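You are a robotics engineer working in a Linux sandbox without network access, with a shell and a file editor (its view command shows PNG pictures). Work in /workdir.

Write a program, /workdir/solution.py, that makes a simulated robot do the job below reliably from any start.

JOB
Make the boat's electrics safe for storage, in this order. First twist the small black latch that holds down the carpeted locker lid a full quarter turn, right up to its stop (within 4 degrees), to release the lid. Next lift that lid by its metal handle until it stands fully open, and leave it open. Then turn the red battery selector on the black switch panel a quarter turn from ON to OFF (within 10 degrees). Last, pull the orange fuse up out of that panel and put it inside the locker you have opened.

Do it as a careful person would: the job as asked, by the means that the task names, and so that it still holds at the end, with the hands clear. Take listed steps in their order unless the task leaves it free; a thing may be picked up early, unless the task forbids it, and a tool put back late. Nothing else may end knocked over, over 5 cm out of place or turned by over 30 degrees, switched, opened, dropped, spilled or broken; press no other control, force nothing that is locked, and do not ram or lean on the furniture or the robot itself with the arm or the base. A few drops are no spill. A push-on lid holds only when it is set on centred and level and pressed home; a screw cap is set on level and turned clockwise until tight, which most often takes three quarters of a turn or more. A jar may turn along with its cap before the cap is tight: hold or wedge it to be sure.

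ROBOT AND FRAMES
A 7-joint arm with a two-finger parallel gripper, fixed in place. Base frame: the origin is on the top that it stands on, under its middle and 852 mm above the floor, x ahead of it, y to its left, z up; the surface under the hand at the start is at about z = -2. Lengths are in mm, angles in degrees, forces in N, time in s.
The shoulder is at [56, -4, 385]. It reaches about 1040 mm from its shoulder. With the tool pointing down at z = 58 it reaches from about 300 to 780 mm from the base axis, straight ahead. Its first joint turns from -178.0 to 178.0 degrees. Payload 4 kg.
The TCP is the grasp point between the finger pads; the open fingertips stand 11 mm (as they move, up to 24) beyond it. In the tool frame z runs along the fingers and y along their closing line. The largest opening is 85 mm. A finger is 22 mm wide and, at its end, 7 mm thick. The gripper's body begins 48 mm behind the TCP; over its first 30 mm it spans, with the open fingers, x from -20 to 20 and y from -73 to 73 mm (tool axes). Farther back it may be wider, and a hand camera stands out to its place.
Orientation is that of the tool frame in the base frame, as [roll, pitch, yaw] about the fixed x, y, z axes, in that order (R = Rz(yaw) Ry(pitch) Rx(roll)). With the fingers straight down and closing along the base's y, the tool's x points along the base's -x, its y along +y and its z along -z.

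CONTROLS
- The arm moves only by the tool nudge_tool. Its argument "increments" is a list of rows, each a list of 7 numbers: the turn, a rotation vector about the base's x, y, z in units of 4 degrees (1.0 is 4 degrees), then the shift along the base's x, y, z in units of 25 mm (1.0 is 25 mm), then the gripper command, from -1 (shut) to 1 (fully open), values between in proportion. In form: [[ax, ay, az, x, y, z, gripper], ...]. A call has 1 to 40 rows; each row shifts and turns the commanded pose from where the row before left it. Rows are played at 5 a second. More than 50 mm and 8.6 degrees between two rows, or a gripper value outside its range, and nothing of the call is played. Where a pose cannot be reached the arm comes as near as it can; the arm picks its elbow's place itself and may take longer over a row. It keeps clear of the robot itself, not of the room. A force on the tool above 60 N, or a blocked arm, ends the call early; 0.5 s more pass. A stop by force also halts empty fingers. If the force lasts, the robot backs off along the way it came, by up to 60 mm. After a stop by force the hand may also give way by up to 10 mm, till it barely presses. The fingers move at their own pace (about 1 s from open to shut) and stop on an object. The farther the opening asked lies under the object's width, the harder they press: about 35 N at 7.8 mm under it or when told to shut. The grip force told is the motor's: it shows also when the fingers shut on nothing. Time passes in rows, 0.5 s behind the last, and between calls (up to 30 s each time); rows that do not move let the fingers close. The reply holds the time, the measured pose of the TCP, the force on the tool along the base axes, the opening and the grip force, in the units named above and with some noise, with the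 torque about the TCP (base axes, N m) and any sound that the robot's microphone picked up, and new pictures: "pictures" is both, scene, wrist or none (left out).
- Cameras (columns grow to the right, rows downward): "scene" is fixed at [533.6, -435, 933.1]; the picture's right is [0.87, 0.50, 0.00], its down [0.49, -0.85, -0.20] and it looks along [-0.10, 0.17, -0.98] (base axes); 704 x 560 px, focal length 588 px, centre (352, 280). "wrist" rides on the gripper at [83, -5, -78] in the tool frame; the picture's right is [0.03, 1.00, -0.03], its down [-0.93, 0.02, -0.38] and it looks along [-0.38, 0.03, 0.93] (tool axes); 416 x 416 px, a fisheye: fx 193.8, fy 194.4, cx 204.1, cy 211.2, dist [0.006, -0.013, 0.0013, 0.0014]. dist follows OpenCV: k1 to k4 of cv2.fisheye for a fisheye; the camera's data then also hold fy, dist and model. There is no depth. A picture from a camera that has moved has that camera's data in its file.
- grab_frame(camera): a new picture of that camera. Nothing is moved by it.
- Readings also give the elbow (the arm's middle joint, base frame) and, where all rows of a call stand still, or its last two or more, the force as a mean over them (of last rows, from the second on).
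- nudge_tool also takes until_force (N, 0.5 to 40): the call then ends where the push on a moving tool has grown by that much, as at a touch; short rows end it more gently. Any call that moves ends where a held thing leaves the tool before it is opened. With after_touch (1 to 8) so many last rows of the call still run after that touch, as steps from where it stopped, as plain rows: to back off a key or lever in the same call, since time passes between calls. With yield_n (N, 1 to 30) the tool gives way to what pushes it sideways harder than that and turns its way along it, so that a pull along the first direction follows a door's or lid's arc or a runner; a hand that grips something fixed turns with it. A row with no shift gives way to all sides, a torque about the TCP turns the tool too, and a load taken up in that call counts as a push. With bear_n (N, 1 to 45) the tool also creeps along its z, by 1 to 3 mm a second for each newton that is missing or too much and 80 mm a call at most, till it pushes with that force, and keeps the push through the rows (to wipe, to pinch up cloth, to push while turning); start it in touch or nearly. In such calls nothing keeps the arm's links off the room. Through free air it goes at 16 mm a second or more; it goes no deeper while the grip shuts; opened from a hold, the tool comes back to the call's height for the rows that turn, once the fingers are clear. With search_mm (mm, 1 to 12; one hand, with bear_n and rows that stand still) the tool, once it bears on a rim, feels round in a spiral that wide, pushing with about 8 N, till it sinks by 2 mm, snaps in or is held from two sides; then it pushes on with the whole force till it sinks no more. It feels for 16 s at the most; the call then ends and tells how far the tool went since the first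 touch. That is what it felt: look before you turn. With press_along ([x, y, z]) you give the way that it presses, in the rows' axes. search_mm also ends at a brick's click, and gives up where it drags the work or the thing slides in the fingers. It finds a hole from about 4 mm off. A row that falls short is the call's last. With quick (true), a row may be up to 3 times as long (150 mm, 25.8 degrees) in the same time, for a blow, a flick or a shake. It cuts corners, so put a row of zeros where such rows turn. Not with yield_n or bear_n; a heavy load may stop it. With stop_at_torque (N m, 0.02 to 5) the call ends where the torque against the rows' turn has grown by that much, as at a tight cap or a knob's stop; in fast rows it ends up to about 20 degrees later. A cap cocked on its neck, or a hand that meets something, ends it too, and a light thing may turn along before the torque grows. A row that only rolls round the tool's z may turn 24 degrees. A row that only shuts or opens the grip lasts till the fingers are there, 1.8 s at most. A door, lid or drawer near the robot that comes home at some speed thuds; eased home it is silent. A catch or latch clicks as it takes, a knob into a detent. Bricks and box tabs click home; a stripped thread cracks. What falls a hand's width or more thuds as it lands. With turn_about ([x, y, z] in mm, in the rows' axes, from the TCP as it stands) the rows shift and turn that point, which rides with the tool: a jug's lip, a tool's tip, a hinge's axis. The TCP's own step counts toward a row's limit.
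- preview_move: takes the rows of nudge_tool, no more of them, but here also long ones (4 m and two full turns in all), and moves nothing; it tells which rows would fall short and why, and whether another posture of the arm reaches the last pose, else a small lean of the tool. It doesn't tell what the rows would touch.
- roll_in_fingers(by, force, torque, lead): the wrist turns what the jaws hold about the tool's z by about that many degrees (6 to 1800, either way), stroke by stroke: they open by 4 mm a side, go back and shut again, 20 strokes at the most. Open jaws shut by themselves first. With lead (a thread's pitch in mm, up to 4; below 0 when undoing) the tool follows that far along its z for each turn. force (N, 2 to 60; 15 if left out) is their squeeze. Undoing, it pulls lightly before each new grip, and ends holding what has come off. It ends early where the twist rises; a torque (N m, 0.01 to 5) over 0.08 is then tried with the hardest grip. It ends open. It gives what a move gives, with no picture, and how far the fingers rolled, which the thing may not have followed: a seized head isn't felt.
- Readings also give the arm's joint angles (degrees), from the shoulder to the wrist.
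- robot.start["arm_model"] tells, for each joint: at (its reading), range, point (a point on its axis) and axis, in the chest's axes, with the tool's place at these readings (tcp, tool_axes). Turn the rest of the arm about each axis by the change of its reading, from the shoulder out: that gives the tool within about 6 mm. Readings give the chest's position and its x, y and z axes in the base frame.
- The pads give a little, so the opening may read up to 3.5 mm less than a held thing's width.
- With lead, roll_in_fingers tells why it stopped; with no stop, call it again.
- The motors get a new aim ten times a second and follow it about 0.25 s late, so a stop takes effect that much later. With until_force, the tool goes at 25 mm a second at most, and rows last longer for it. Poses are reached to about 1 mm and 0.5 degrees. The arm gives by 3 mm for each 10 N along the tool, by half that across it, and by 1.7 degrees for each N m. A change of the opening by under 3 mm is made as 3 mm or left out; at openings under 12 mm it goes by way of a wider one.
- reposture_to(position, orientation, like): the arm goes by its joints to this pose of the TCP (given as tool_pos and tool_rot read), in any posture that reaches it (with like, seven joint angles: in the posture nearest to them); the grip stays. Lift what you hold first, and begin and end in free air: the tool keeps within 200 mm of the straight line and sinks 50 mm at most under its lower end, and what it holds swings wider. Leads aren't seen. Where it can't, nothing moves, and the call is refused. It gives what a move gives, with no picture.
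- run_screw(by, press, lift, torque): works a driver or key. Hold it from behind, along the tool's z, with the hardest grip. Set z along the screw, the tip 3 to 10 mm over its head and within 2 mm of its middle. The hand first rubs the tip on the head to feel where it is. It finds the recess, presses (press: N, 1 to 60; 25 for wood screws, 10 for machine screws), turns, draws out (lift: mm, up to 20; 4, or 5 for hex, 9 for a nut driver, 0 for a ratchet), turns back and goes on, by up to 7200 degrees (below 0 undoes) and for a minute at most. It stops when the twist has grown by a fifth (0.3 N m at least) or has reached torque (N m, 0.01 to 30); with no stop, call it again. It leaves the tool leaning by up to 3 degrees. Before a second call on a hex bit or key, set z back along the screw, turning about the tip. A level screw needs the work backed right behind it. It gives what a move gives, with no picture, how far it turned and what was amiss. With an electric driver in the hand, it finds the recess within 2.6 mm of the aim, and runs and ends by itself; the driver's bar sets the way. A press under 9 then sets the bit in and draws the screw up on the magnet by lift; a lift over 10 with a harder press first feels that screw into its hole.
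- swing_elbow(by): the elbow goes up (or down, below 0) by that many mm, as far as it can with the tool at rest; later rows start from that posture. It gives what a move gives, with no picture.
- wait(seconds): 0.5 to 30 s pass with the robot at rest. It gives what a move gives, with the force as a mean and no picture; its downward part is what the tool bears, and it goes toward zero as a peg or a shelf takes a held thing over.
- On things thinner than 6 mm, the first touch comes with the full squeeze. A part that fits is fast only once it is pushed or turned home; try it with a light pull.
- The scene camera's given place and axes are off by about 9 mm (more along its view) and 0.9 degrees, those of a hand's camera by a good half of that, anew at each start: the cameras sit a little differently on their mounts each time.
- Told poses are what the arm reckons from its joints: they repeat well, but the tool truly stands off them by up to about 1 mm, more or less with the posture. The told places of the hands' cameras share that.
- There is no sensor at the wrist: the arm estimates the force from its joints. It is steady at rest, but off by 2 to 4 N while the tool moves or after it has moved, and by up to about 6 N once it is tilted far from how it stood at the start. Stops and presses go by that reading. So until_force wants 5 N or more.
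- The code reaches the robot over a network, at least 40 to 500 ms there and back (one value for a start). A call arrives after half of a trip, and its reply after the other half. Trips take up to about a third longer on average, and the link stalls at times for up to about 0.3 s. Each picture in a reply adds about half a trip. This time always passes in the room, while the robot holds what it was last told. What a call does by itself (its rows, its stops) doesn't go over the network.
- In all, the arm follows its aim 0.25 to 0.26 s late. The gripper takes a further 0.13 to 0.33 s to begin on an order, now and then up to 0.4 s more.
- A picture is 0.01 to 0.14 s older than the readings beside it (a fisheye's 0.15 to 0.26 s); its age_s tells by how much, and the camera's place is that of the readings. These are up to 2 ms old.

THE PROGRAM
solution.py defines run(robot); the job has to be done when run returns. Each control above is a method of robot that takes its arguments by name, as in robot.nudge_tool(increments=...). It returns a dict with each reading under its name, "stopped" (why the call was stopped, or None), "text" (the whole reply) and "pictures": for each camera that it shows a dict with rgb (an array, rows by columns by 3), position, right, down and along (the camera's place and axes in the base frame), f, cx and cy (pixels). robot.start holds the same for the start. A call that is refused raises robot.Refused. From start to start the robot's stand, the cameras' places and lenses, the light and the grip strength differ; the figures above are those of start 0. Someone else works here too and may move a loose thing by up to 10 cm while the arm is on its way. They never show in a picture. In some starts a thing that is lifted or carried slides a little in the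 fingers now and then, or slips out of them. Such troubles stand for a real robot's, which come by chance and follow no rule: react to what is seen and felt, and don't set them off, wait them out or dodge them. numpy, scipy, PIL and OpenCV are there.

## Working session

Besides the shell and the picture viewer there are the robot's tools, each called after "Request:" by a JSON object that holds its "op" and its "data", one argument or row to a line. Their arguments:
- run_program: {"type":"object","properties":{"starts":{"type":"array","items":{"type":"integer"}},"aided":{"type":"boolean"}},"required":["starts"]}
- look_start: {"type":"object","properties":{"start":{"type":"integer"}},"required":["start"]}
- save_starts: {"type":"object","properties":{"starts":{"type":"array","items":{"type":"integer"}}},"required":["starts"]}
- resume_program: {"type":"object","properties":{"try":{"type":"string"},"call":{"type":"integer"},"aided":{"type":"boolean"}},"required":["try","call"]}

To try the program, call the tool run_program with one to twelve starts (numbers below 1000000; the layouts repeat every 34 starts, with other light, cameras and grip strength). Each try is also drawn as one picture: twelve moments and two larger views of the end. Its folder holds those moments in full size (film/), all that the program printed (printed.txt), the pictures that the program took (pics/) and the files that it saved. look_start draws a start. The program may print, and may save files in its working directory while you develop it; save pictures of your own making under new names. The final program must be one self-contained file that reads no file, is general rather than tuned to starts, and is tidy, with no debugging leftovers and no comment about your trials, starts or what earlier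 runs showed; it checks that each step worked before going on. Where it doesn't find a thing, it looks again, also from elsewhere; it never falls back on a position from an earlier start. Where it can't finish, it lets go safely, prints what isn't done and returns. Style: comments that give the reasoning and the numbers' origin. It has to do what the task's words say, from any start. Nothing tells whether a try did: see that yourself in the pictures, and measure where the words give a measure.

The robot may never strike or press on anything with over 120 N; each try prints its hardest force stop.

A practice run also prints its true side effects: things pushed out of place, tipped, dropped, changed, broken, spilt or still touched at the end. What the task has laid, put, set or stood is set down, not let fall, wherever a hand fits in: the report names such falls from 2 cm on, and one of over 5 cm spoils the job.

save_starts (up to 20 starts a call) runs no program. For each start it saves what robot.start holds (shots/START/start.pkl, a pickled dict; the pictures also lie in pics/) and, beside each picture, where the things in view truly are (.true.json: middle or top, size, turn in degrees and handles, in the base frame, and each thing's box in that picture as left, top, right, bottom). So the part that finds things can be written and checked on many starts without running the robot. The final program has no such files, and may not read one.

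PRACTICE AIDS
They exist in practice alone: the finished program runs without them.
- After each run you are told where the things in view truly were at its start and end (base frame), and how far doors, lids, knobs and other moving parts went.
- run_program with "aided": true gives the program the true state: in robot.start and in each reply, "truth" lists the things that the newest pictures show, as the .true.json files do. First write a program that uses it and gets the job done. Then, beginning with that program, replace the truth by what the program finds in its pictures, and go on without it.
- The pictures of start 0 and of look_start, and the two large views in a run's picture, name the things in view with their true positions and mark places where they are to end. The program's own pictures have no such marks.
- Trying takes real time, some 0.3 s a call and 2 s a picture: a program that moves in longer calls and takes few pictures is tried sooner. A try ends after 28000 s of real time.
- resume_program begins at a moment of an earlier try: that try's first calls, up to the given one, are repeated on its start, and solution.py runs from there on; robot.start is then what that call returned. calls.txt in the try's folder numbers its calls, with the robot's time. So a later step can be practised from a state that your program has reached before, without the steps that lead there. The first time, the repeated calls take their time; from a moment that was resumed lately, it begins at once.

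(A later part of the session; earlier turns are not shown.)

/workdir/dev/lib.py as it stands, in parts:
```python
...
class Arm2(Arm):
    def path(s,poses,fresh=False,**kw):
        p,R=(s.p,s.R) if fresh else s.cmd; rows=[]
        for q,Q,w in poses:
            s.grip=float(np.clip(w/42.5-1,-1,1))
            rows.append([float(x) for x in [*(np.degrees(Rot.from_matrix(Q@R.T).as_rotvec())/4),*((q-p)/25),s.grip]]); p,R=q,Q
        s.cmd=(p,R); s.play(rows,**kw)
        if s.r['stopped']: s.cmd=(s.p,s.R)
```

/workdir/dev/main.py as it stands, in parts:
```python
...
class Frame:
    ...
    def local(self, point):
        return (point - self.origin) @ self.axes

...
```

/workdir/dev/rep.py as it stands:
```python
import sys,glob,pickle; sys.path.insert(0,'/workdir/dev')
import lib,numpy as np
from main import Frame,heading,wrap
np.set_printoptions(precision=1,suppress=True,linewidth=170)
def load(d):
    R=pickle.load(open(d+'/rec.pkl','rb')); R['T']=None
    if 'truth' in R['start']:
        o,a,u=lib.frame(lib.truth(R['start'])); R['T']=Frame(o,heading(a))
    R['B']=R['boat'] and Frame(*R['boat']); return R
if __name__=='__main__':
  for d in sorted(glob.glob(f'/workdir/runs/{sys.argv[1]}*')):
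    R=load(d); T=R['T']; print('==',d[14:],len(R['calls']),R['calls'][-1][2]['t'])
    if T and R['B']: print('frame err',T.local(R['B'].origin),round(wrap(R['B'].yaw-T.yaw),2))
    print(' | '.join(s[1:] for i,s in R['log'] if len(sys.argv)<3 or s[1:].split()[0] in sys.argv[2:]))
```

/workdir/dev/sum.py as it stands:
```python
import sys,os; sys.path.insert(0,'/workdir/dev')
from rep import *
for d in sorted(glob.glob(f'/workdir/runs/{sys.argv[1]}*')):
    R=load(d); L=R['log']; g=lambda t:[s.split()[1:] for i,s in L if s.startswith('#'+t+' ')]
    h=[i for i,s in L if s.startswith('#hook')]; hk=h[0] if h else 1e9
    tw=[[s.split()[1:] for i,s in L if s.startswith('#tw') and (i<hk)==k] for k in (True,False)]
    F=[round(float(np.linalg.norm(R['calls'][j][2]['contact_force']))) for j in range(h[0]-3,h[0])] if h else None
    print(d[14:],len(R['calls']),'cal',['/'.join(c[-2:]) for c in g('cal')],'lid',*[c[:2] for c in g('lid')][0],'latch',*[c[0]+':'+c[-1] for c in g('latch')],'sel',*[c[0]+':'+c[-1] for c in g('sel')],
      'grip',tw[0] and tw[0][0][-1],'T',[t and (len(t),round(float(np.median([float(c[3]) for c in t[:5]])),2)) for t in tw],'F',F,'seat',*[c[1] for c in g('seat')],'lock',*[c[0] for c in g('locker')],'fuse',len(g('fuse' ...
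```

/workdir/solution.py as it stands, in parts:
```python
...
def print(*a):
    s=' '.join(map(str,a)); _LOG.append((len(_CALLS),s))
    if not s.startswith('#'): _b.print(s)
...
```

Request:
{"op": "run_program", "data": {
  "starts": [320797,187924,958619,713748,881543,279315,739363,428668,534278,105326,647925,835765]
}}

```text
start 320797: the program ran to its end; ended at 206 s after 116 calls; force stops 0; side effects: none; picture: runs/035_start320797/film.png
truly, at the start (base frame, mm): locker latch middle [306.0, 460.0, 9.0], turned to 0.0 degrees (shut 0.0, open 90.0); deck locker lid middle [337.0, 594.0, -8.0], turned to -0.0 degrees (shut 0.0, open 100.0); battery switch middle [132.0, 528.0, 20.0], turned to 90.0 degrees (shut 0.0, open 90.0); orange fuse middle [1.0, 440.0, 24.0], turned -139.0 degrees; locker lamp switch middle [61.0, 500.0, 28.0], turned to -0.0 degrees (shut 0.0, open 36.0)
truly, at the end (base frame, mm): locker latch middle [293.0, 461.0, 9.0], turned to 90.0 degrees (shut 0.0, open 90.0); deck locker lid middle [430.0, 676.0, 108.0], turned to 100.0 degrees (shut 0.0, open 100.0); battery switch middle [132.0, 528.0, 20.0], turned to -0.0 degrees (shut 0.0, open 90.0); orange fuse middle [368.0, 560.0, -158.0], turned -49.0 degrees; lidded deck locker top [338.0, 595.0, -170.0], turned -139.0 degrees; locker lamp switch middle [61.0, 500.0, 28.0], turned to -0.0 degrees (shut 0.0, open 36.0); stern lamp switch middle [27.0, 470.0, 28.0], turned to -0.0 degrees (shut 0.0, open 36.0)
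truly, parts that move: locker latch turns from 0 (shut) to 90 (open) degrees: 0 at the start, 0 to 90 on the way, 90 at the end; deck locker lid turns from 0 (shut) to 100 (open) degrees: -0 at the start, -0 to 100 on the way, 100 at the end; battery switch turns from 0 (shut) to 90 (open) degrees: 90 at the start, -0 to 90 on the way, -0 at the end; locker lamp switch turns from 0 (shut) to 36 (open) degrees: -0 at the start, -0 to -0 on the way, -0 at the end; stern lamp switch turns from 0 (shut) to 36 (open) degrees: -0 at the start, -0 to -0 on the way, -0 at the end; rivet setter lever turns from 0 (shut) to 45 (open) degrees: -0 at the start, -0 to -0 on the way, -0 at the end
Done: latch released, lid open, battery off, fuse in the locker.

start 187924: the program ran to its end; ended at 210 s after 121 calls; force stops 0; side effects: none; picture: runs/035_start187924/film.png
truly, at the start (base frame, mm): locker latch middle [464.0, -247.0, 11.0], turned to 0.0 degrees (shut 0.0, open 90.0); deck locker lid middle [601.0, -259.0, -7.0], turned to -0.0 degrees (shut 0.0, open 100.0); battery switch middle [505.0, -65.0, 22.0], turned to 90.0 degrees (shut 0.0, open 90.0); orange fuse middle [400.0, 51.0, 26.0], turned 139.0 degrees; locker lamp switch middle [467.0, 1.0, 29.0], turned to -0.0 degrees (shut 0.0, open 36.0); stern lamp switch middle [433.0, 30.0, 29.0], turned to -0.0 degrees (shut 0.0, open 36.0); rivet setter lever middle [173.0, 135.0, 167.0], turned to -0.0 degrees (shut 0.0, open 45.0)
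truly, at the end (base frame, mm): locker latch middle [463.0, -235.0, 11.0], turned to 90.0 degrees (shut 0.0, open 90.0); deck locker lid middle [694.0, -339.0, 110.0], turned to 100.0 degrees (shut 0.0, open 100.0); battery switch middle [505.0, -65.0, 22.0], turned to -0.0 degrees (shut 0.0, open 90.0); orange fuse middle [571.0, -294.0, -156.0], turned -130.0 degrees; lidded deck locker top [602.0, -260.0, -168.0], turned 139.0 degrees; locker lamp switch middle [467.0, 1.0, 29.0], turned to -0.0 degrees (shut 0.0, open 36.0); stern lamp switch middle [433.0, 30.0, 29.0], turned to -0.0 degrees (shut 0.0, open 36.0)
truly, parts that move: locker latch turns from 0 (shut) to 90 (open) degrees: 0 at the start, 0 to 90 on the way, 90 at the end; deck locker lid turns from 0 (shut) to 100 (open) degrees: -0 at the start, -0 to 100 on the way, 100 at the end; battery switch turns from 0 (shut) to 90 (open) degrees: 90 at the start, -0 to 90 on the way, -0 at the end; locker lamp switch turns from 0 (shut) to 36 (open) degrees: -0 at the start, -0 to -0 on the way, -0 at the end; stern lamp switch turns from 0 (shut) to 36 (open) degrees: -0 at the start, -0 to -0 on the way, -0 at the end; rivet setter lever turns from 0 (shut) to 45 (open) degrees: -0 at the start, -0 to -0 on the way, -0 at the end; port upper drawer slides from 0 (shut) to 200 (open) mm: 39.5 at the start, 39.5 to 39.5 on the way, 39.5 at the end
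Done: latch released, lid open, battery off, fuse in the locker.

start 958619: the program ran to its end; ended at 197 s after 117 calls; force stops 0; side effects: none; picture: runs/035_start958619/film.png
truly, at the start (base frame, mm): locker latch middle [553.0, 179.0, 9.0], turned to 0.0 degrees (shut 0.0, open 90.0); deck locker lid middle [660.0, 265.0, -9.0], turned to -0.0 degrees (shut 0.0, open 100.0); battery switch middle [458.0, 339.0, 20.0], turned to 90.0 degrees (shut 0.0, open 90.0); orange fuse middle [301.0, 351.0, 24.0], turned -177.0 degrees; rivet setter lever middle [79.0, 255.0, 165.0], turned to -0.0 degrees (shut 0.0, open 45.0); mandrel tray middle [73.0, 319.0, 22.0], turned -177.0 degrees; stern lamp switch middle [340.0, 358.0, 27.0], turned to -0.0 degrees (shut 0.0, open 36.0); locker lamp switch middle [384.0, 361.0, 27.0], turned to -0.0 degrees (shut 0.0, open 36.0); gusset plate middle [-47.0, 362.0, -5.0], turned 166.0 degrees; blue rag middle [-76.0, 554.0, 1.0], its own corners [[33.0, 691.0, 1.0], [-205.0, 666.0, 1.0], [-181.0, 426.0, 1.0], [56.0, 450.0, 1.0]], 100% lying open
truly, at the end (base frame, mm): locker latch middle [544.0, 188.0, 9.0], turned to 90.0 degrees (shut 0.0, open 90.0); deck locker lid middle [784.0, 272.0, 108.0], turned to 100.0 degrees (shut 0.0, open 100.0); battery switch middle [458.0, 339.0, 20.0], turned to -0.0 degrees (shut 0.0, open 90.0); orange fuse middle [664.0, 219.0, -158.0], turned -87.0 degrees; lidded deck locker top [662.0, 265.0, -170.0], turned -177.0 degrees; locker lamp switch middle [384.0, 361.0, 27.0], turned to -0.0 degrees (shut 0.0, open 36.0); stern lamp switch middle [340.0, 358.0, 27.0], turned to -0.0 degrees (shut 0.0, open 36.0)
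truly, parts that move: locker latch turns from 0 (shut) to 90 (open) degrees: 0 at the start, 0 to 90 on the way, 90 at the end; deck locker lid turns from 0 (shut) to 100 (open) degrees: -0 at the start, -0 to 100 on the way, 100 at the end; battery switch turns from 0 (shut) to 90 (open) degrees: 90 at the start, -0 to 90 on the way, -0 at the end; rivet setter lever turns from 0 (shut) to 45 (open) degrees: -0 at the start, -0 to -0 on the way, -0 at the end; stern lamp switch turns from 0 (shut) to 36 (open) degrees: -0 at the start, -0 to -0 on the way, -0 at the end; locker lamp switch turns from 0 (shut) to 36 (open) degrees: -0 at the start, -0 to -0 on the way, -0 at the end
Done: latch released, lid open, battery off, fuse in the locker.

start 713748: the program ran to its end; ended at 200 s after 117 calls; force stops 0; side effects: none; picture: runs/035_start713748/film.png
truly, at the start (base frame, mm): locker latch middle [310.0, 455.0, 9.0], turned to 0.0 degrees (shut 0.0, open 90.0); deck locker lid middle [339.0, 590.0, -9.0], turned to -0.0 degrees (shut 0.0, open 100.0); battery switch middle [135.0, 520.0, 20.0], turned to 90.0 degrees (shut 0.0, open 90.0); orange fuse middle [6.0, 430.0, 24.0], turned -138.0 degrees; locker lamp switch middle [65.0, 490.0, 27.0], turned to -0.0 degrees (shut 0.0, open 36.0); stern lamp switch middle [31.0, 460.0, 27.0], turned to -0.0 degrees (shut 0.0, open 36.0); rivet setter lever middle [-106.0, 216.0, 165.0], turned to -0.0 degrees (shut 0.0, open 45.0)
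truly, at the end (base frame, mm): locker latch middle [298.0, 456.0, 9.0], turned to 90.0 degrees (shut 0.0, open 90.0); deck locker lid middle [431.0, 673.0, 108.0], turned to 100.0 degrees (shut 0.0, open 100.0); battery switch middle [135.0, 520.0, 20.0], turned to -0.0 degrees (shut 0.0, open 90.0); orange fuse middle [371.0, 557.0, -158.0], turned -49.0 degrees; lidded deck locker top [340.0, 591.0, -170.0], turned -138.0 degrees; locker lamp switch middle [65.0, 490.0, 27.0], turned to -0.0 degrees (shut 0.0, open 36.0); stern lamp switch middle [31.0, 460.0, 27.0], turned to -0.0 degrees (shut 0.0, open 36.0)
truly, parts that move: locker latch turns from 0 (shut) to 90 (open) degrees: 0 at the start, 0 to 90 on the way, 90 at the end; deck locker lid turns from 0 (shut) to 100 (open) degrees: -0 at the start, -0 to 100 on the way, 100 at the end; battery switch turns from 0 (shut) to 90 (open) degrees: 90 at the start, -0 to 90 on the way, -0 at the end; locker lamp switch turns from 0 (shut) to 36 (open) degrees: -0 at the start, -0 to -0 on the way, -0 at the end; stern lamp switch turns from 0 (shut) to 36 (open) degrees: -0 at the start, -0 to -0 on the way, -0 at the end; rivet setter lever turns from 0 (shut) to 45 (open) degrees: -0 at the start, -0 to -0 on the way, -0 at the end
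Done: latch released, lid open, battery off, fuse in the locker.

start 881543: the program ran to its end; ended at 268 s after 142 calls; force stops 0; side effects: none; picture: runs/035_start881543/film.png
truly, at the start (base frame, mm): locker latch middle [508.0, -252.0, 14.0], turned to 0.0 degrees (shut 0.0, open 90.0); deck locker lid middle [646.0, -258.0, -4.0], turned to -0.0 degrees (shut 0.0, open 100.0); battery switch middle [543.0, -69.0, 25.0], turned to 90.0 degrees (shut 0.0, open 90.0); orange fuse middle [433.0, 44.0, 29.0], turned 142.0 degrees; rivet setter lever middle [203.0, 119.0, 170.0], turned to -0.0 degrees (shut 0.0, open 45.0); stern lamp switch middle [467.0, 24.0, 32.0], turned to -0.0 degrees (shut 0.0, open 36.0); locker lamp switch middle [502.0, -4.0, 32.0], turned to -0.0 degrees (shut 0.0, open 36.0)
truly, at the end (base frame, mm): locker latch middle [507.0, -240.0, 14.0], turned to 90.0 degrees (shut 0.0, open 90.0); deck locker lid middle [742.0, -335.0, 113.0], turned to 100.0 degrees (shut 0.0, open 100.0); battery switch middle [543.0, -69.0, 25.0], turned to -0.0 degrees (shut 0.0, open 90.0); orange fuse middle [619.0, -294.0, -153.0], turned -129.0 degrees; lidded deck locker top [647.0, -259.0, -165.0], turned 142.0 degrees; locker lamp switch middle [502.0, -4.0, 32.0], turned to -0.0 degrees (shut 0.0, open 36.0); stern lamp switch middle [467.0, 24.0, 32.0], turned to -0.0 degrees (shut 0.0, open 36.0)
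truly, parts that move: locker latch turns from 0 (shut) to 90 (open) degrees: 0 at the start, 0 to 90 on the way, 90 at the end; deck locker lid turns from 0 (shut) to 100 (open) degrees: -0 at the start, -0 to 100 on the way, 100 at the end; battery switch turns from 0 (shut) to 90 (open) degrees: 90 at the start, -0 to 90 on the way, -0 at the end; rivet setter lever turns from 0 (shut) to 45 (open) degrees: -0 at the start, -0 to -0 on the way, -0 at the end; stern lamp switch turns from 0 (shut) to 36 (open) degrees: -0 at the start, -0 to -0 on the way, -0 at the end; locker lamp switch turns from 0 (shut) to 36 (open) degrees: -0 at the start, -0 to -0 on the way, -0 at the end; port upper drawer slides from 0 (shut) to 200 (open) mm: 0 at the start, 0 to 0 on the way, 0 at the end
Done: latch released, lid open, battery off, fuse in the locker.

start 279315: the program ran to its end; ended at 200 s after 117 calls; force stops 0; side effects: none; picture: runs/035_start279315/film.png
truly, at the start (base frame, mm): locker latch middle [491.0, -270.0, 12.0], turned to 0.0 degrees (shut 0.0, open 90.0); deck locker lid middle [628.0, -279.0, -5.0], turned to -0.0 degrees (shut 0.0, open 100.0); battery switch middle [529.0, -87.0, 24.0], turned to 90.0 degrees (shut 0.0, open 90.0); orange fuse middle [421.0, 28.0, 28.0], turned 140.0 degrees; locker lamp switch middle [490.0, -22.0, 31.0], turned to -0.0 degrees (shut 0.0, open 36.0); stern lamp switch middle [455.0, 7.0, 31.0], turned to -0.0 degrees (shut 0.0, open 36.0); rivet setter lever middle [193.0, 107.0, 169.0], turned to -0.0 degrees (shut 0.0, open 45.0)
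truly, at the end (base frame, mm): locker latch middle [490.0, -257.0, 12.0], turned to 90.0 degrees (shut 0.0, open 90.0); deck locker lid middle [723.0, -357.0, 111.0], turned to 100.0 degrees (shut 0.0, open 100.0); battery switch middle [529.0, -87.0, 24.0], turned to -0.0 degrees (shut 0.0, open 90.0); orange fuse middle [599.0, -316.0, -155.0], turned -130.0 degrees; lidded deck locker top [629.0, -280.0, -167.0], turned 140.0 degrees; locker lamp switch middle [490.0, -22.0, 31.0], turned to -0.0 degrees (shut 0.0, open 36.0); stern lamp switch middle [455.0, 7.0, 31.0], turned to -0.0 degrees (shut 0.0, open 36.0)
truly, parts that move: locker latch turns from 0 (shut) to 90 (open) degrees: 0 at the start, 0 to 90 on the way, 90 at the end; deck locker lid turns from 0 (shut) to 100 (open) degrees: -0 at the start, -0 to 100 on the way, 100 at the end; battery switch turns from 0 (shut) to 90 (open) degrees: 90 at the start, -0 to 90 on the way, -0 at the end; locker lamp switch turns from 0 (shut) to 36 (open) degrees: -0 at the start, -0 to -0 on the way, -0 at the end; stern lamp switch turns from 0 (shut) to 36 (open) degrees: -0 at the start, -0 to -0 on the way, -0 at the end; rivet setter lever turns from 0 (shut) to 45 (open) degrees: -0 at the start, -0 to -0 on the way, -0 at the end
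Done: latch released, lid open, battery off, fuse in the locker.

start 739363: the program ran to its end; ended at 204 s after 117 calls; force stops 0; side effects: none; picture: runs/035_start739363/film.png
truly, at the start (base frame, mm): locker latch middle [529.0, 192.0, 12.0], turned to 0.0 degrees (shut 0.0, open 90.0); deck locker lid middle [634.0, 280.0, -6.0], turned to -0.0 degrees (shut 0.0, open 100.0); battery switch middle [430.0, 350.0, 23.0], turned to 90.0 degrees (shut 0.0, open 90.0); orange fuse middle [273.0, 358.0, 27.0], turned -176.0 degrees; rivet setter lever middle [53.0, 257.0, 168.0], turned to -0.0 degrees (shut 0.0, open 45.0); stern lamp switch middle [311.0, 366.0, 30.0], turned to -0.0 degrees (shut 0.0, open 36.0); locker lamp switch middle [356.0, 370.0, 30.0], turned to -0.0 degrees (shut 0.0, open 36.0)
truly, at the end (base frame, mm): locker latch middle [519.0, 200.0, 12.0], turned to 90.0 degrees (shut 0.0, open 90.0); deck locker lid middle [757.0, 289.0, 110.0], turned to 100.0 degrees (shut 0.0, open 100.0); battery switch middle [430.0, 350.0, 23.0], turned to -0.0 degrees (shut 0.0, open 90.0); orange fuse middle [639.0, 234.0, -156.0], turned -104.0 degrees; lidded deck locker top [636.0, 280.0, -168.0], turned -176.0 degrees; locker lamp switch middle [356.0, 370.0, 30.0], turned to -0.0 degrees (shut 0.0, open 36.0); stern lamp switch middle [311.0, 366.0, 30.0], turned to -0.0 degrees (shut 0.0, open 36.0)
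truly, parts that move: locker latch turns from 0 (shut) to 90 (open) degrees: 0 at the start, 0 to 90 on the way, 90 at the end; deck locker lid turns from 0 (shut) to 100 (open) degrees: -0 at the start, -0 to 100 on the way, 100 at the end; battery switch turns from 0 (shut) to 90 (open) degrees: 90 at the start, -0 to 90 on the way, -0 at the end; rivet setter lever turns from 0 (shut) to 45 (open) degrees: -0 at the start, -0 to -0 on the way, -0 at the end; stern lamp switch turns from 0 (shut) to 36 (open) degrees: -0 at the start, -0 to -0 on the way, -0 at the end; locker lamp switch turns from 0 (shut) to 36 (open) degrees: -0 at the start, -0 to -0 on the way, -0 at the end
Done: latch released, lid open, battery off, fuse in the locker.

start 428668: the program ran to its end; ended at 205 s after 117 calls; force stops 0; side effects: none; picture: runs/035_start428668/film.png
truly, at the start (base frame, mm): locker latch middle [423.0, -301.0, 11.0], turned to 0.0 degrees (shut 0.0, open 90.0); deck locker lid middle [558.0, -329.0, -6.0], turned to -0.0 degrees (shut 0.0, open 100.0); battery switch middle [486.0, -126.0, 22.0], turned to 90.0 degrees (shut 0.0, open 90.0); orange fuse middle [395.0, 3.0, 26.0], turned 133.0 degrees; locker lamp switch middle [456.0, -56.0, 30.0], turned to -0.0 degrees (shut 0.0, open 36.0); stern lamp switch middle [425.0, -23.0, 30.0], turned to -0.0 degrees (shut 0.0, open 36.0); rivet setter lever middle [179.0, 112.0, 167.0], turned to -0.0 degrees (shut 0.0, open 45.0)
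truly, at the end (base frame, mm): locker latch middle [424.0, -289.0, 11.0], turned to 90.0 degrees (shut 0.0, open 90.0); deck locker lid middle [641.0, -420.0, 110.0], turned to 100.0 degrees (shut 0.0, open 100.0); battery switch middle [486.0, -126.0, 22.0], turned to -0.0 degrees (shut 0.0, open 90.0); orange fuse middle [525.0, -363.0, -156.0], turned -138.0 degrees; lidded deck locker top [559.0, -330.0, -168.0], turned 133.0 degrees; locker lamp switch middle [456.0, -56.0, 30.0], turned to -0.0 degrees (shut 0.0, open 36.0); stern lamp switch middle [425.0, -23.0, 30.0], turned to -0.0 degrees (shut 0.0, open 36.0)
truly, parts that move: locker latch turns from 0 (shut) to 90 (open) degrees: 0 at the start, 0 to 90 on the way, 90 at the end; deck locker lid turns from 0 (shut) to 100 (open) degrees: -0 at the start, -0 to 100 on the way, 100 at the end; battery switch turns from 0 (shut) to 90 (open) degrees: 90 at the start, -0 to 90 on the way, -0 at the end; locker lamp switch turns from 0 (shut) to 36 (open) degrees: -0 at the start, -0 to -0 on the way, -0 at the end; stern lamp switch turns from 0 (shut) to 36 (open) degrees: -0 at the start, -0 to -0 on the way, -0 at the end; rivet setter lever turns from 0 (shut) to 45 (open) degrees: -0 at the start, -0 to -0 on the way, -0 at the end
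Done: latch released, lid open, battery off, fuse in the locker.

start 534278: the program ran to its end; ended at 233 s after 116 calls; force stops 0; side effects: none; picture: runs/035_start534278/film.png
truly, at the start (base frame, mm): locker latch middle [471.0, -349.0, 12.0], turned to 0.0 degrees (shut 0.0, open 90.0); deck locker lid middle [606.0, -375.0, -5.0], turned to -0.0 degrees (shut 0.0, open 100.0); battery switch middle [531.0, -172.0, 23.0], turned to 90.0 degrees (shut 0.0, open 90.0); orange fuse middle [439.0, -45.0, 28.0], turned 133.0 degrees; locker lamp switch middle [501.0, -102.0, 31.0], turned to -0.0 degrees (shut 0.0, open 36.0); stern lamp switch middle [470.0, -70.0, 31.0], turned to -0.0 degrees (shut 0.0, open 36.0); rivet setter lever middle [223.0, 63.0, 169.0], turned to -0.0 degrees (shut 0.0, open 45.0)
truly, at the end (base frame, mm): locker latch middle [471.0, -336.0, 12.0], turned to 90.0 degrees (shut 0.0, open 90.0); deck locker lid middle [690.0, -465.0, 111.0], turned to 100.0 degrees (shut 0.0, open 100.0); battery switch middle [531.0, -172.0, 23.0], turned to -0.0 degrees (shut 0.0, open 90.0); orange fuse middle [575.0, -406.0, -155.0], turned -137.0 degrees; lidded deck locker top [606.0, -376.0, -167.0], turned 133.0 degrees; locker lamp switch middle [501.0, -102.0, 31.0], turned to -0.0 degrees (shut 0.0, open 36.0); stern lamp switch middle [470.0, -70.0, 31.0], turned to -0.0 degrees (shut 0.0, open 36.0)
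truly, parts that move: locker latch turns from 0 (shut) to 90 (open) degrees: 0 at the start, 0 to 90 on the way, 90 at the end; deck locker lid turns from 0 (shut) to 100 (open) degrees: -0 at the start, -0 to 100 on the way, 100 at the end; battery switch turns from 0 (shut) to 90 (open) degrees: 90 at the start, -0 to 90 on the way, -0 at the end; locker lamp switch turns from 0 (shut) to 36 (open) degrees: -0 at the start, -0 to -0 on the way, -0 at the end; stern lamp switch turns from 0 (shut) to 36 (open) degrees: -0 at the start, -0 to -0 on the way, -0 at the end; rivet setter lever turns from 0 (shut) to 45 (open) degrees: -0 at the start, -0 to -0 on the way, -0 at the end
Done: latch released, lid open, battery off, fuse in the locker.

start 105326: the program ran to its end; ended at 198 s after 117 calls; force stops 0; side effects: none; picture: runs/035_start105326/film.png
truly, at the start (base frame, mm): locker latch middle [545.0, 197.0, 14.0], turned to 0.0 degrees (shut 0.0, open 90.0); deck locker lid middle [646.0, 290.0, -4.0], turned to -0.0 degrees (shut 0.0, open 100.0); battery switch middle [439.0, 351.0, 25.0], turned to 90.0 degrees (shut 0.0, open 90.0); orange fuse middle [282.0, 353.0, 29.0], turned -173.0 degrees; locker lamp switch middle [365.0, 368.0, 32.0], turned to -0.0 degrees (shut 0.0, open 36.0); stern lamp switch middle [320.0, 363.0, 32.0], turned to -0.0 degrees (shut 0.0, open 36.0)
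truly, at the end (base frame, mm): locker latch middle [535.0, 205.0, 14.0], turned to 90.0 degrees (shut 0.0, open 90.0); deck locker lid middle [769.0, 305.0, 112.0], turned to 100.0 degrees (shut 0.0, open 100.0); battery switch middle [439.0, 351.0, 25.0], turned to -0.0 degrees (shut 0.0, open 90.0); orange fuse middle [653.0, 244.0, -154.0], turned -67.0 degrees; lidded deck locker top [648.0, 290.0, -166.0], turned -173.0 degrees; locker lamp switch middle [365.0, 368.0, 32.0], turned to -0.0 degrees (shut 0.0, open 36.0); stern lamp switch middle [320.0, 363.0, 32.0], turned to -0.0 degrees (shut 0.0, open 36.0)
truly, parts that move: locker latch turns from 0 (shut) to 90 (open) degrees: 0 at the start, 0 to 90 on the way, 90 at the end; deck locker lid turns from 0 (shut) to 100 (open) degrees: -0 at the start, -0 to 100 on the way, 100 at the end; battery switch turns from 0 (shut) to 90 (open) degrees: 90 at the start, -0 to 90 on the way, -0 at the end; locker lamp switch turns from 0 (shut) to 36 (open) degrees: -0 at the start, -0 to -0 on the way, -0 at the end; stern lamp switch turns from 0 (shut) to 36 (open) degrees: -0 at the start, -0 to -0 on the way, -0 at the end; rivet setter lever turns from 0 (shut) to 45 (open) degrees: -0 at the start, -0 to -0 on the way, -0 at the end
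Done: latch released, lid open, battery off, fuse in the locker.

start 647925: the program ran to its end; ended at 194 s after 117 calls; force stops 0; side effects: none; picture: runs/035_start647925/film.png
truly, at the start (base frame, mm): locker latch middle [440.0, -294.0, 7.0], turned to 0.0 degrees (shut 0.0, open 90.0); deck locker lid middle [574.0, -322.0, -11.0], turned to -0.0 degrees (shut 0.0, open 100.0); battery switch middle [503.0, -118.0, 18.0], turned to 90.0 degrees (shut 0.0, open 90.0); orange fuse middle [412.0, 10.0, 22.0], turned 133.0 degrees; rivet setter lever middle [196.0, 120.0, 163.0], turned to -0.0 degrees (shut 0.0, open 45.0); stern lamp switch middle [442.0, -15.0, 25.0], turned to -0.0 degrees (shut 0.0, open 36.0); locker lamp switch middle [473.0, -48.0, 25.0], turned to -0.0 degrees (shut 0.0, open 36.0); mandrel tray middle [242.0, 165.0, 20.0], turned 133.0 degrees
truly, at the end (base frame, mm): locker latch middle [440.0, -281.0, 7.0], turned to 90.0 degrees (shut 0.0, open 90.0); deck locker lid middle [658.0, -413.0, 106.0], turned to 100.0 degrees (shut 0.0, open 100.0); battery switch middle [503.0, -118.0, 18.0], turned to -0.0 degrees (shut 0.0, open 90.0); orange fuse middle [541.0, -353.0, -160.0], turned -138.0 degrees; lidded deck locker top [575.0, -323.0, -172.0], turned 133.0 degrees; locker lamp switch middle [473.0, -48.0, 25.0], turned to -0.0 degrees (shut 0.0, open 36.0); stern lamp switch middle [442.0, -15.0, 25.0], turned to -0.0 degrees (shut 0.0, open 36.0)
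truly, parts that move: locker latch turns from 0 (shut) to 90 (open) degrees: 0 at the start, 0 to 90 on the way, 90 at the end; deck locker lid turns from 0 (shut) to 100 (open) degrees: -0 at the start, -0 to 100 on the way, 100 at the end; battery switch turns from 0 (shut) to 90 (open) degrees: 90 at the start, -0 to 90 on the way, -0 at the end; rivet setter lever turns from 0 (shut) to 45 (open) degrees: -0 at the start, -0 to -0 on the way, -0 at the end; stern lamp switch turns from 0 (shut) to 36 (open) degrees: -0 at the start, -0 to -0 on the way, -0 at the end; locker lamp switch turns from 0 (shut) to 36 (open) degrees: -0 at the start, -0 to -0 on the way, -0 at the end
Done: latch released, lid open, battery off, fuse in the locker.

start 835765: the program ran to its end; ended at 189 s after 117 calls; force stops 0; side effects: none; picture: runs/035_start835765/film.png
truly, at the start (base frame, mm): locker latch middle [562.0, 161.0, 12.0], turned to 0.0 degrees (shut 0.0, open 90.0); deck locker lid middle [671.0, 244.0, -6.0], turned to -0.0 degrees (shut 0.0, open 100.0); battery switch middle [471.0, 324.0, 23.0], turned to 90.0 degrees (shut 0.0, open 90.0); orange fuse middle [314.0, 339.0, 27.0], turned -178.0 degrees; rivet setter lever middle [90.0, 249.0, 168.0], turned to -0.0 degrees (shut 0.0, open 45.0); stern lamp switch middle [353.0, 346.0, 30.0], turned to -0.0 degrees (shut 0.0, open 36.0); locker lamp switch middle [398.0, 347.0, 30.0], turned to -0.0 degrees (shut 0.0, open 36.0); lift tab middle [-8.0, 313.0, 6.0], turned -154.0 degrees; gusset plate middle [-70.0, 355.0, -2.0], turned 165.0 degrees; marker pen middle [4.0, 181.0, 6.0], turned -170.0 degrees; blue rag middle [-58.0, 552.0, 3.0], its own corners [[55.0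, 686.0, 3.0], [-183.0, 667.0, 4.0], [-166.0, 426.0, 3.0], [72.0, 445.0, 4.0]], 100% lying open
truly, at the end (base frame, mm): locker latch middle [553.0, 170.0, 12.0], turned to 90.0 degrees (shut 0.0, open 90.0); deck locker lid middle [795.0, 248.0, 111.0], turned to 100.0 degrees (shut 0.0, open 100.0); battery switch middle [471.0, 324.0, 23.0], turned to -0.0 degrees (shut 0.0, open 90.0); orange fuse middle [674.0, 198.0, -155.0], turned -88.0 degrees; lidded deck locker top [673.0, 244.0, -167.0], turned -178.0 degrees; locker lamp switch middle [398.0, 347.0, 30.0], turned to -0.0 degrees (shut 0.0, open 36.0); stern lamp switch middle [353.0, 346.0, 30.0], turned to -0.0 degrees (shut 0.0, open 36.0)
truly, parts that move: locker latch turns from 0 (shut) to 90 (open) degrees: 0 at the start, 0 to 90 on the way, 90 at the end; deck locker lid turns from 0 (shut) to 100 (open) degrees: -0 at the start, -0 to 100 on the way, 100 at the end; battery switch turns from 0 (shut) to 90 (open) degrees: 90 at the start, -0 to 90 on the way, -0 at the end; rivet setter lever turns from 0 (shut) to 45 (open) degrees: -0 at the start, -0 to -0 on the way, -0 at the end; stern lamp switch turns from 0 (shut) to 36 (open) degrees: -0 at the start, -0 to -0 on the way, -0 at the end; locker lamp switch turns from 0 (shut) to 36 (open) degrees: -0 at the start, -0 to -0 on the way, -0 at the end
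Done: latch released, lid open, battery off, fuse in the locker.
```

```bash
cd /workdir; grep -v "print('#" dev/main.py > solution.py; python dev/sum.py 035 | cut -c1-260; python dev/rep.py 035_start187924 cal lid latch hook seat locker sel fuse put| cut -c1-700;  python dev/rep.py 035_start881543 fuse put; python - <<'E'
import sys; sys.path.insert(0,'dev')
from rep import *
R=load('runs/035_start187924'); B=R['B']
for i,(n,k,r) in enumerate(R['calls']):
    if n!='nudge_tool' or r['stopped']: print(i,n,B.local(np.array(r['tool_pos'])),(r['stopped'] or '')[:70])
E
```

```text
035_start105326 117 cal ['336/336'] lid 0.41 0.67 latch 0.56:0.8 0.61:90.0 sel 0.65:0.0 0.65:90.8 grip 83 T [(8, -0.28), (8, -0.04)] F [3, 4, 2] seat 100.5 100.6 lock 0.44 fuse 2 put True
035_start187924 121 cal ['448/448'] lid 0.5 0.73 latch 0.57:1.5 0.64:89.2 sel 0.64:0.0 0.56:88.5 grip 89 T [(8, -1.03), (8, 0.01)] F [2, 3, 7] seat 100.4 100.4 lock 0.54 fuse 2 put True
035_start279315 117 cal ['407/407'] lid 0.47 0.66 latch 0.55:0.8 0.62:89.2 sel 0.63:0.0 0.58:90.0 grip 70 T [(8, -0.05), (8, -0.03)] F [3, 1, 1] seat 100.6 100.5 lock 0.5 fuse 2 put True
035_start320797 116 cal ['420/420'] lid 0.4 0.73 latch 0.57:-0.8 0.62:89.2 sel 0.65:0.0 0.58:90.8 grip 29 T [(8, -0.17), (7, -0.05)] F [3, 2, 4] seat 100.5 100.5 lock 0.51 fuse 2 put True
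035_start428668 117 cal ['384/384'] lid 0.38 0.68 latch 0.59:0.0 0.64:88.5 sel 0.64:-1.5 0.64:90.0 grip 24 T [(8, -0.14), (8, 0.0)] F [3, 6, 4] seat 100.4 100.4 lock 0.46 fuse 2 put True
035_start534278 116 cal ['458/458'] lid 0.52 0.8 latch 0.56:0.8 0.61:89.2 sel 0.65:0.0 0.56:90.0 grip 39 T [(8, -0.27), (7, -0.03)] F [1, 3, 1] seat 100.5 100.5 lock 0.68 fuse 2 put True
035_start647925 117 cal ['444/444'] lid 0.51 0.78 latch 0.56:0.8 0.63:90.0 sel 0.61:0.0 0.56:89.2 grip 92 T [(8, -0.27), (8, 0.0)] F [1, 2, 4] seat 100.6 100.6 lock 0.66 fuse 2 put True
035_start713748 117 cal ['370/370'] lid 0.48 0.73 latch 0.58:0.8 0.65:89.2 sel 0.66:0.0 0.6:90.8 grip 56 T [(8, -0.05), (8, 0.09)] F [2, 5, 2] seat 100.6 100.6 lock 0.5 fuse 2 put True
035_start739363 117 cal ['333/333'] lid 0.39 0.68 latch 0.54:0.0 0.64:89.2 sel 0.61:0.0 0.57:90.7 grip 70 T [(8, -0.08), (8, -0.12)] F [1, 3, 4] seat 100.6 100.7 lock 0.32 fuse 2 put True
035_start835765 117 cal ['391/391'] lid 0.43 0.7 latch 0.61:-0.8 0.7:90.0 sel 0.61:0.0 0.59:89.3 grip 78 T [(8, 0.1), (8, 0.01)] F [3, 2, 4] seat 100.6 100.6 lock 0.6 fuse 2 put True
035_start881543 142 cal ['419/419'] lid 0.51 0.68 latch 0.55:0.0 0.65:89.2 sel 0.68:-0.8 0.56:89.2 grip 72 T [(8, -0.49), (8, 0.05)] F [2, 3, 2] seat 100.4 100.4 lock -0.05 -0.03 0.01 0.63 fuse 2 put True
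035_start958619 117 cal ['398/398'] lid 0.5 0.75 latch 0.59:0.8 0.65:90.8 sel 0.67:0.0 0.64:90.8 grip 84 T [(8, -0.41), (8, 0.08)] F [3, 6, 6] seat 100.6 100.6 lock 0.61 fuse 2 put True
== 035_start187924 121 209.7
cal [-0.1 -0.5  0.4  2.9  0.4  4.2] 448 448 | lid 0.5 0.73 [ 39.7 180.8  32. ] | latch 0.57 [-80.7 232.3   0. ] 1.5 | latch 0.64 [-80.5 232.3   0. ] 89.2 | hook [100.  104.4] | seat 5 100.4 | seat 6 100.4 | locker 0.54 [ -0.5 110.  -18. ] | sel 0.64 [ 85.8 308.6   0. ] 0.0 | sel 0.56 [ 85.8 309.2   0. ] 88.5 | fuse 85 [array([107.1, 464.3,  33.4])] | put [107.1 464.3  47.9] -90 True [ -45.  110. -103.] | fuse 85 [array([ -45. ,  110.2, -153.7])]
== 035_start881543 142 267.4
fuse 85 [array([105.8, 465.1,  30.9])] | put [105.8 465.1  47.9] -90 True [ -45.  110. -103.] | fuse 85 [array([ -43.4,  110.1, -150.7])]
6 reposture_to [-20.6 131.2 300.5] 
23 nudge_tool [-80.2 286.1  19.7] stopped in row 16: the force on the tool changed by as much as was ask
24 nudge_tool [-79.9 286.1  19.7] stopped in row 3: the force on the tool changed by as much as was aske
60 nudge_tool [ 40.9 -34.7 218.1] stopped in row 5: the force on the tool changed by as much as was aske
61 nudge_tool [ 39.7 -34.7 218. ] stopped in row 3: the force on the tool changed by as much as was aske
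109 nudge_tool [ -44.7  109.9 -133. ] stopped in row 13: the force on the tool changed by as much as was ask
110 nudge_tool [ -45.   109.8 -133. ] stopped in row 3: the force on the tool changed by as much as was aske
```

```bash
cd /workdir; python - <<'E'
import sys; sys.path.insert(0,'dev')
from rep import *
R=load('runs/035_start881543'); B=R['B']
print([(i,s) for i,s in R['log'] if s[1:4] in('lid','hoo','sea','loc')])
i0=[i for i,s in R['log'] if s.startswith('#latch')][-1]; i1=[i for i,s in R['log'] if s.startswith('#hook')][-1]
for i in [*range(i0,i0+12),*range(i1-7,i1)]:
    n,k,r=R['calls'][i]
    print(i,r['t'],len(k.get('increments',[])),k.get('until_force'),B.local(np.array(r['tool_pos'])),np.array(r['contact_force'])@B.axes,np.round(r['joint angles']).astype(int),(r['stopped'] or '')[:90])
E
```

```text
[(16, '#lid 0.51 0.68 [ 38.2 180.8  32. ]'), (55, '#hook [ 96. 106.]'), (67, '#locker -0.05 [-14.7 104.  -18. ]'), (71, '#locker -0.03 [-12. 103. -18.]'), (74, '#locker 0.01 [ -9.7  98.2 -18. ]'), (80, '#hook [ 96. 106.]'), (82, '#seat 5 100.4'), (83, '#seat 6 100.4'), (89, '#locker 0.63 [  0.  110.3 -18. ]')]
49 82.8 1 None [-80.  299.4  70. ] [-1.1 -1.1 -0.2] [121 -58 136 110  62  41 -62] 
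50 85.8 9 None [ 73.6 232.9  89.6] [ 0.2  0.4 -0.3] [ 121  -77  129  130  167   58 -118] 
51 88.4 2 10 [ 72.4 233.2  38.6] [0.6 0.1 0.3] [ 122  -84  134  127  174   60 -118] 
52 90.9 9 8 [ 82.2 217.8  22.8] [1.3 1.8 0.3] [ 123  -86  133  122  174   58 -117] 
53 103.3 40 40 [ 52.2  84.5 177. ] [1.2 2.1 0.8] [ 152  -57  174   57  176  -59 -118] 
54 104.9 25 40 [ 47.8  80.8 175.9] [-0.2  0.9 -1.3] [ 151  -58  174   57  176  -59 -113] 
55 107.6 10 None [ 45.5  78.8 213. ] [ 2.2 -0.3  0.5] [ 151  -55  174   56  176  -62 -113] 
56 112.5 21 5 [ 44.6  46.3 212.1] [-1.3  0.   0.4] [ 151  -55  174   56  176  -54 -112] 
57 114.1 4 None [ 42.6  49.8 226.7] [ 1.1 -0.6  0.3] [ 151  -54  174   57  176  -56 -112] 
58 115.9 5 None [ 41.7  48.  261.5] [-0.   0.5 -1.3] [ 151  -52  174   53  176  -61 -112] 
59 116.9 4 None [ 37.8  64.9 259.3] [-1.5 -0.9  0.1] [ 150  -51  174   55  176  -62 -110] 
60 117.8 6 None [ 32.1  66.7 259.5] [ 0.2  1.  -0.4] [ 150  -52  174   53  176  -65 -109] 
73 144.3 1 None [-52.2 120.6 139.8] [-0.5  0.5  0.6] [-50  68 -56  63  54  72  51] 
74 146.2 1 None [-52.7 120.3 139.9] [-0.  -0.4  0.9] [-50  69 -56  63  54  72  51] 
75 149.8 11 None [ 72.2 232.8  90.4] [-0.5  0.5 -0.6] [-11  58  10 129  16 -57 -11] 
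76 152.5 2 10 [ 73.5 234.5  37.6] [ 0.9  0.5 -2.1] [-11  67   9 126  14 -63 -10] 
77 155.0 9 8 [ 82.  217.1  23.9] [-1.2  1.6  0.3] [-12  69   9 122  14 -60 -10] 
78 167.2 40 40 [ 45.9  75.3 175.4] [ 0.8  1.7 -0.5] [-40  70 -58  53  56  72  40] 
79 172.9 25 40 [ 39.9 -13.7 182.9] [-1.2  0.4  1.5] [-27  79 -57  13  59  84  67] 
```

```bash
cd /workdir; python - <<'E'
import sys; sys.path.insert(0,'dev')
from rep import *
import re,collections
R=load('runs/035_start881543')
print([j['range'] for j in R['start']['arm_model']['joints']] if 'joints' in R['start']['arm_model'] else R['start']['arm_model'])
print(R['calls'][54][2].keys())
for i in (53,54,55): print(i,R['calls'][i][2]['text'][:420].replace('\n',' | '),'...',[l for l in R['calls'][i][2]['text'].split('\n') if 'sound' in l or 'heard' in l])
rows=[]
for d in sorted(glob.glob('runs/02[0-4]*')+glob.glob('runs/03[45]*')):
    try: R=load(d)
    except Exception: continue
    if len(R['calls'])<100 or '023_' in d: continue
    J=np.array([r['joint angles'] for n,k,r in R['calls']]); h=[i for i,s in R['log'] if s.startswith('#hook')][0]
    rows.append((d[5:],np.round(R['start']['joint angles']).astype(int),np.round(J[h-6]).astype(int),np.abs(J[h-5:h+4]).max(0).round().astype(int),np.abs(J).max(0).round().astype(int),[i for i,c in enumerate(R['calls']) if c[0]!='nudge_tool']))
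np.set_printoptions(formatter={'int':lambda v:'%4d'%v})
for r in sorted(rows,key=lambda r:r[1][0]): print('%-16s'%r[0],*r[1:])
E
```

```text
{'at': [129.38, -41.52, 87.26, 96.2, 41.53, 87.03, 134.39], 'range': [[-175.0, 175.0], [-126.0, 126.0], [-175.0, 175.0], [2.0, 145.0], [-175.0, 175.0], [-117.0, 117.0], [-175.0, 175.0]], 'point': [[60.0, 0.0, -128.3], [64.2, 3.4, 0.0], [157.6, -100.3, 157.6], [242.8, -204.6, 319.3], [385.3, -52.5, 313.2], [459.3, 23.1, 308.0], [459.5, 23.5, 140.6]], 'axis': [[0.0, 0.0, 1.0], [-0.7729, -0.6345, 0.0], [-0.4206, 0.5123, -0.7488], [-0.5115, 0.5477, 0.6621], [-0.6995, -0.7129, 0.0493], [-0.7138, 0.7004, -0.0001], [-0.0019, -0.0017, 1.0]], 'slides': [False, False, False, False, False, False, False], 'tcp': [459.8, 23.7, -1.5], 'tool_axes': [[-1.0, 0.0012, -0.0019], [0.0012, 1.0, 0.0017], [0.0019, 0.0017, -1.0]]}
dict_keys(['stopped', 'text', 't', 'tool_pos', 'tool_rot', 'contact_force', 'wrist_torque', 'gripper_width', 'grasp_force', 'joint angles', 'elbow', 'out of reach, approached as far as the arm can', "joints allow a turn about the tool's z of", 'chest position', 'chest axes', 'pictures'])
53 t: 103.3 | tool_pos: [699.1, -234.2, 179.9] | tool_rot: [178.0, -10.4, 35.3] | contact_force: [-0.9, 2.2, 0.8] | wrist_torque: [-0.01, -0.07, 0.03] | gripper_width: 66.0 | grasp_force: 0.0 | joint angles: [151.8, -57.4, 174.2, 57.0, 176.4, -58.9, -117.9] | elbow: [380.1, -151.1, 612.0] | out of reach, approached as far as the arm can: row 39 (row 39: joint 3, 5 at its end (1 is at the shoulder); short by 5.0 mm and 6.0 degrees) | joints ... []
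54 t: 104.9 | tool_pos: [699.3, -239.9, 178.8] | tool_rot: [177.0, -10.2, 39.6] | contact_force: [-0.8, 0.4, -1.3] | wrist_torque: [-0.15, -0.02, -0.05] | gripper_width: 60.0 | grasp_force: 0.1 | joint angles: [151.4, -57.7, 174.2, 56.6, 176.4, -58.8, -113.2] | elbow: [380.1, -154.1, 610.0] | out of reach, approached as far as the arm can: row 2 (row 2: joint 3, 5 at its end (1 is at the shoulder); short by 5.0 mm and 6.0 degrees) | joints ... []
55 t: 107.6 | tool_pos: [699.4, -243.0, 215.9] | tool_rot: [176.1, -10.6, 40.2] | contact_force: [1.6, 1.6, 0.5] | wrist_torque: [-0.37, 0.09, 0.0] | gripper_width: 38.1 | grasp_force: 0.0 | joint angles: [151.1, -54.9, 174.0, 55.6, 176.4, -61.8, -112.9] | elbow: [370.0, -150.0, 628.2] | joints allow a turn about the tool's z of: [60.0, -280.0] | chest position: [0.0, -0.0, 384.8] | chest axes: [[1.0, 0.0, 0.0], [0.0, 1.0, 0.0], [0.0, 0.0, 1 ... ['heard: thud']
035_start187924  [-135  -39  -83   98  -38   88 -125] [ -41   47  -15  116   33   21  -42] [  20   74   33  136  155   87  101] [ 176   86  137  138  155   99  163] [6]
020_start13      [ -64   16    5  101   -2   63 -110] [ -41   45   -9  114   17   23  -25] [  51   79   61  134   59   87   67] [  68   92   64  136   90   92  119] []
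022_start47      [ -61   19    4   95   -1   66 -115] [ -38   47   -5  114   12   20  -21] [  50   79   58  134   56   86   67] [  67   92   59  136   90   91  110] []
022_start24      [ -51   26    4   84   -2   70 -125] [ -44   47   -8  114   17   20  -24] [  55   79   62  134   60   88   68] [  71   92   63  136   89   93  120] []
020_start15      [ -46   18    7   95   -2   67 -126] [ -42   48   -3  109    6   23  -13] [  50   79   49  130   50   84   69] [  68   91   52  133   79   87   97] []
020_start16      [ -44   42  -72   92   41   76  146] [ -32   48   -6  108   11   25  -20] [  40   79   55  129   54   84   67] [  58   94   55  131   78   86  101] []
020_start10      [ -34   31  -78   88   31   85  135] [ -42   50   -6  105   10   26  -16] [  46   78   52  126   52   82   69] [  64   95   52  129   74   83   99] []
024_start33      [ -32   31  -78   88   30   86  134] [  19   48   -9  109   17   24  -36] [  55   80   59  127   59   85   61] [  55   93   59  127   74   88  112] []
035_start428668  [ -32   38  -55   83   31   75  155] [ -36   46    3  117   -7   18   -1] [  49   76   40  136   40   88   70] [  67   88   44  139   65   92   88] []
024_start32      [ -30   28   14   80   -7   73 -136] [ -38   46    0  116    0   19   -8] [  50   77   46  135   45   87   69] [  68   89   49  140   86   93   92] []
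022_start81      [ -24   38  -54   84   31   74  146] [ -32   47    4  114   -9   19   -1] [  44   77   37  133   37   84   69] [  61   89   39  137   57   88   90] []
022_start21      [ -19   28   22   82  -11   72 -138] [ -33   46    4  116   -8   18   -3] [  47   77   40  134   39   86   68] [  64   88   41  137   61   91   91] []
035_start647925  [  -9   20  -42   94   14   72  144] [ -30   47    8  115  -19   20    6] [  42   77   29  134   30   85   69] [  61   87   37  136   44   91   87] []
020_start11      [  -8   28  -46   92   21   69  138] [  21   49    2  106   -2   26  -16] [  35   78   40  124   43   82   62] [  49   93   41  134   63   82  101] []
035_start105326  [  -8   31  -44   88   23   71  140] [  25   48    1  106   -2   26  -16] [  40   77   42  125   44   81   62] [  53   92   42  125   58   81  102] []
022_start25      [   7   28  -33   85   16   72  138] [ -19   48   13  108  -22   26   10] [  36   76   23  128   24   82   71] [  47   88   40  132   40   83   86] []
020_start6       [  14   26   44   87  -19   74 -148] [ -20   46   15  117  -31   21   19] [  40   76   26  135   19   88   72] [  50   84   45  139   46   92   88] []
035_start534278  [  19   33   50   86  -26   74 -146] [ -28   50   17  104  -27   30   17] [  55   75   31  124   15   78   74] [  55   91   43  128   42   78   90] []
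035_start279315  [  22   34   56   89  -29   72 -142] [ -19   48   18  110  -30   26   19] [  46   75   31  129   16   81   73] [  48   88   46  133   46   85   91] []
020_start8       [  28   20  -12   80    4   80  139] [  71   50    8  100  -12   30   -8] [  72   77   26  119   31   76   63] [  99   95   30  121   38   82  101] []
020_start19      [  29   20   54   91  -16   77 -154] [  31   49   11  108  -19   26    0] [  24   76   25  125   27   81   66] [  60   90   38  128   37   83   93] []
024_start31      [  34   23  -12   86    5   71  133] [  37   47   17  114  -32   24   10] [  24   75   20  131   19   85   66] [  67   85   45  131   45   88   87] []
020_start18      [  42   17   -7  105    2   58  130] [  74   50   12  102  -20   30   -3] [  71   77   21  120   26   78   63] [ 102   93   37  122   36   78   98] []
022_start23      [  44   26    2   71   -1   82  138] [  40   51   26  107  -40   32   16] [  25   74   27  123   12   79   66] [  67   89   50  125   49   79   89] []
022_start28      [  52   20   -6   98    3   61  120] [  39   50   22  107  -34   30   12] [  27   76   23  124   16   81   67] [  68   76   49  131   48   81   92] []
024_start28      [  52   20   -6   98    3   61  120] [  40   50   23  108  -36   30   15] [  27   76   24  124   15   81   67] [  67   89   49  125   48   81   91] []
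022_start26      [  55   25   -5   87    2   68  119] [  71   51   17  100  -24   32    1] [  62   76   15  118   21   75   64] [  98   95   38  120   38   80  100] []
024_start26      [  55   25   -5   87    2   68  119] [  71   51   16  100  -24   32    0] [  63   75   16  118   22   74   63] [  98   94   38  118   38   80   99] []
034_start320797  [  55   30    3   80   -2   70  128] [  76   50   17  107  -28   28    1] [  68   75   16  122   21   79   62] [ 105   90   44  122   42   81   96] []
035_start320797  [  55   30    3   80   -2   70  128] [  77   50   17  106  -28   28    1] [  69   76   18  122   22   81   62] [ 104   90   44  122   43   83   96] []
035_start739363  [  57   17   -3   86    1   77  120] [  41   49   24  110  -40   29   16] [  26   75   24  126   13   81   66] [  69   87   50  127   50   84   89] []
022_start22      [  58   18   -4   90    1   72  117] [  40   50   24  110  -40   29   16] [  25   74   24  126   13   81   66] [  68   88   50  128   49   83   90] []
035_start835765  [  64   18   -5  103    2   59  110] [  38   51   28  106  -43   33   19] [  23   76   30  123   12   81   68] [  66   89   52  124   51   81   91] []
020_start14      [  65   21   -6   93    2   67  109] [  39   50   23  108  -38   29   14] [  25   76   24  124   14   81   66] [  66   89   50  126   50   81   90] []
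022_start27      [  68   23   11   79   -4   78  122] [  78   52   15  100  -22   32   -2] [  70   77   16  117   23   75   63] [ 105   95   38  119   37   79  101] []
035_start713748  [  71   21   -8   90    3   69  100] [  75   49   16  107  -27   27    2] [  67   75   19  124   23   80   63] [ 102   90   42  124   42   82   96] []
022_start41      [  78   22   -7   90    3   68   95] [  77   50   17  106  -29   29    2] [  68   76   16  122   20   81   63] [ 105   90   42  123   42   81   97] []
022_start75      [  79   22   -7   89    3   69   94] [  76   50   16  106  -26   28   -1] [  70   76   19  122   23   81   62] [ 103   90   41  123   41   82   98] []
035_start958619  [  83   29    9   80   -4   72  106] [  48   54   38  107  -53   38   26] [  29   78   37  123   16   81   69] [  73   88   60  124   58   81   99] []
020_start4       [  84   25   -7   92    4   63   88] [  74   48   15  108  -25   27    0] [  68   75   20  125   24   81   63] [ 103   88   43  126   42   81   98] []
020_start17      [  86   29   -9   86    5   65   85] [  70   52   18  101  -28   32    4] [  60   76   18  119   19   75   64] [  97   94   43  121   41   78   96] []
024_start29      [  96   25   -8   86    3   70   76] [  76   50   18  107  -30   28    6] [  64   75   18  124   20   79   64] [ 104   91   44  133   60   80  101] []
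035_start881543  [ 129  -42   87   96   42   87  134] [ 121  -58  136  110   62   41  -62] [ 152   86  174  130  176   62  118] [ 152   94  174  130  176   89  127] [63]
```

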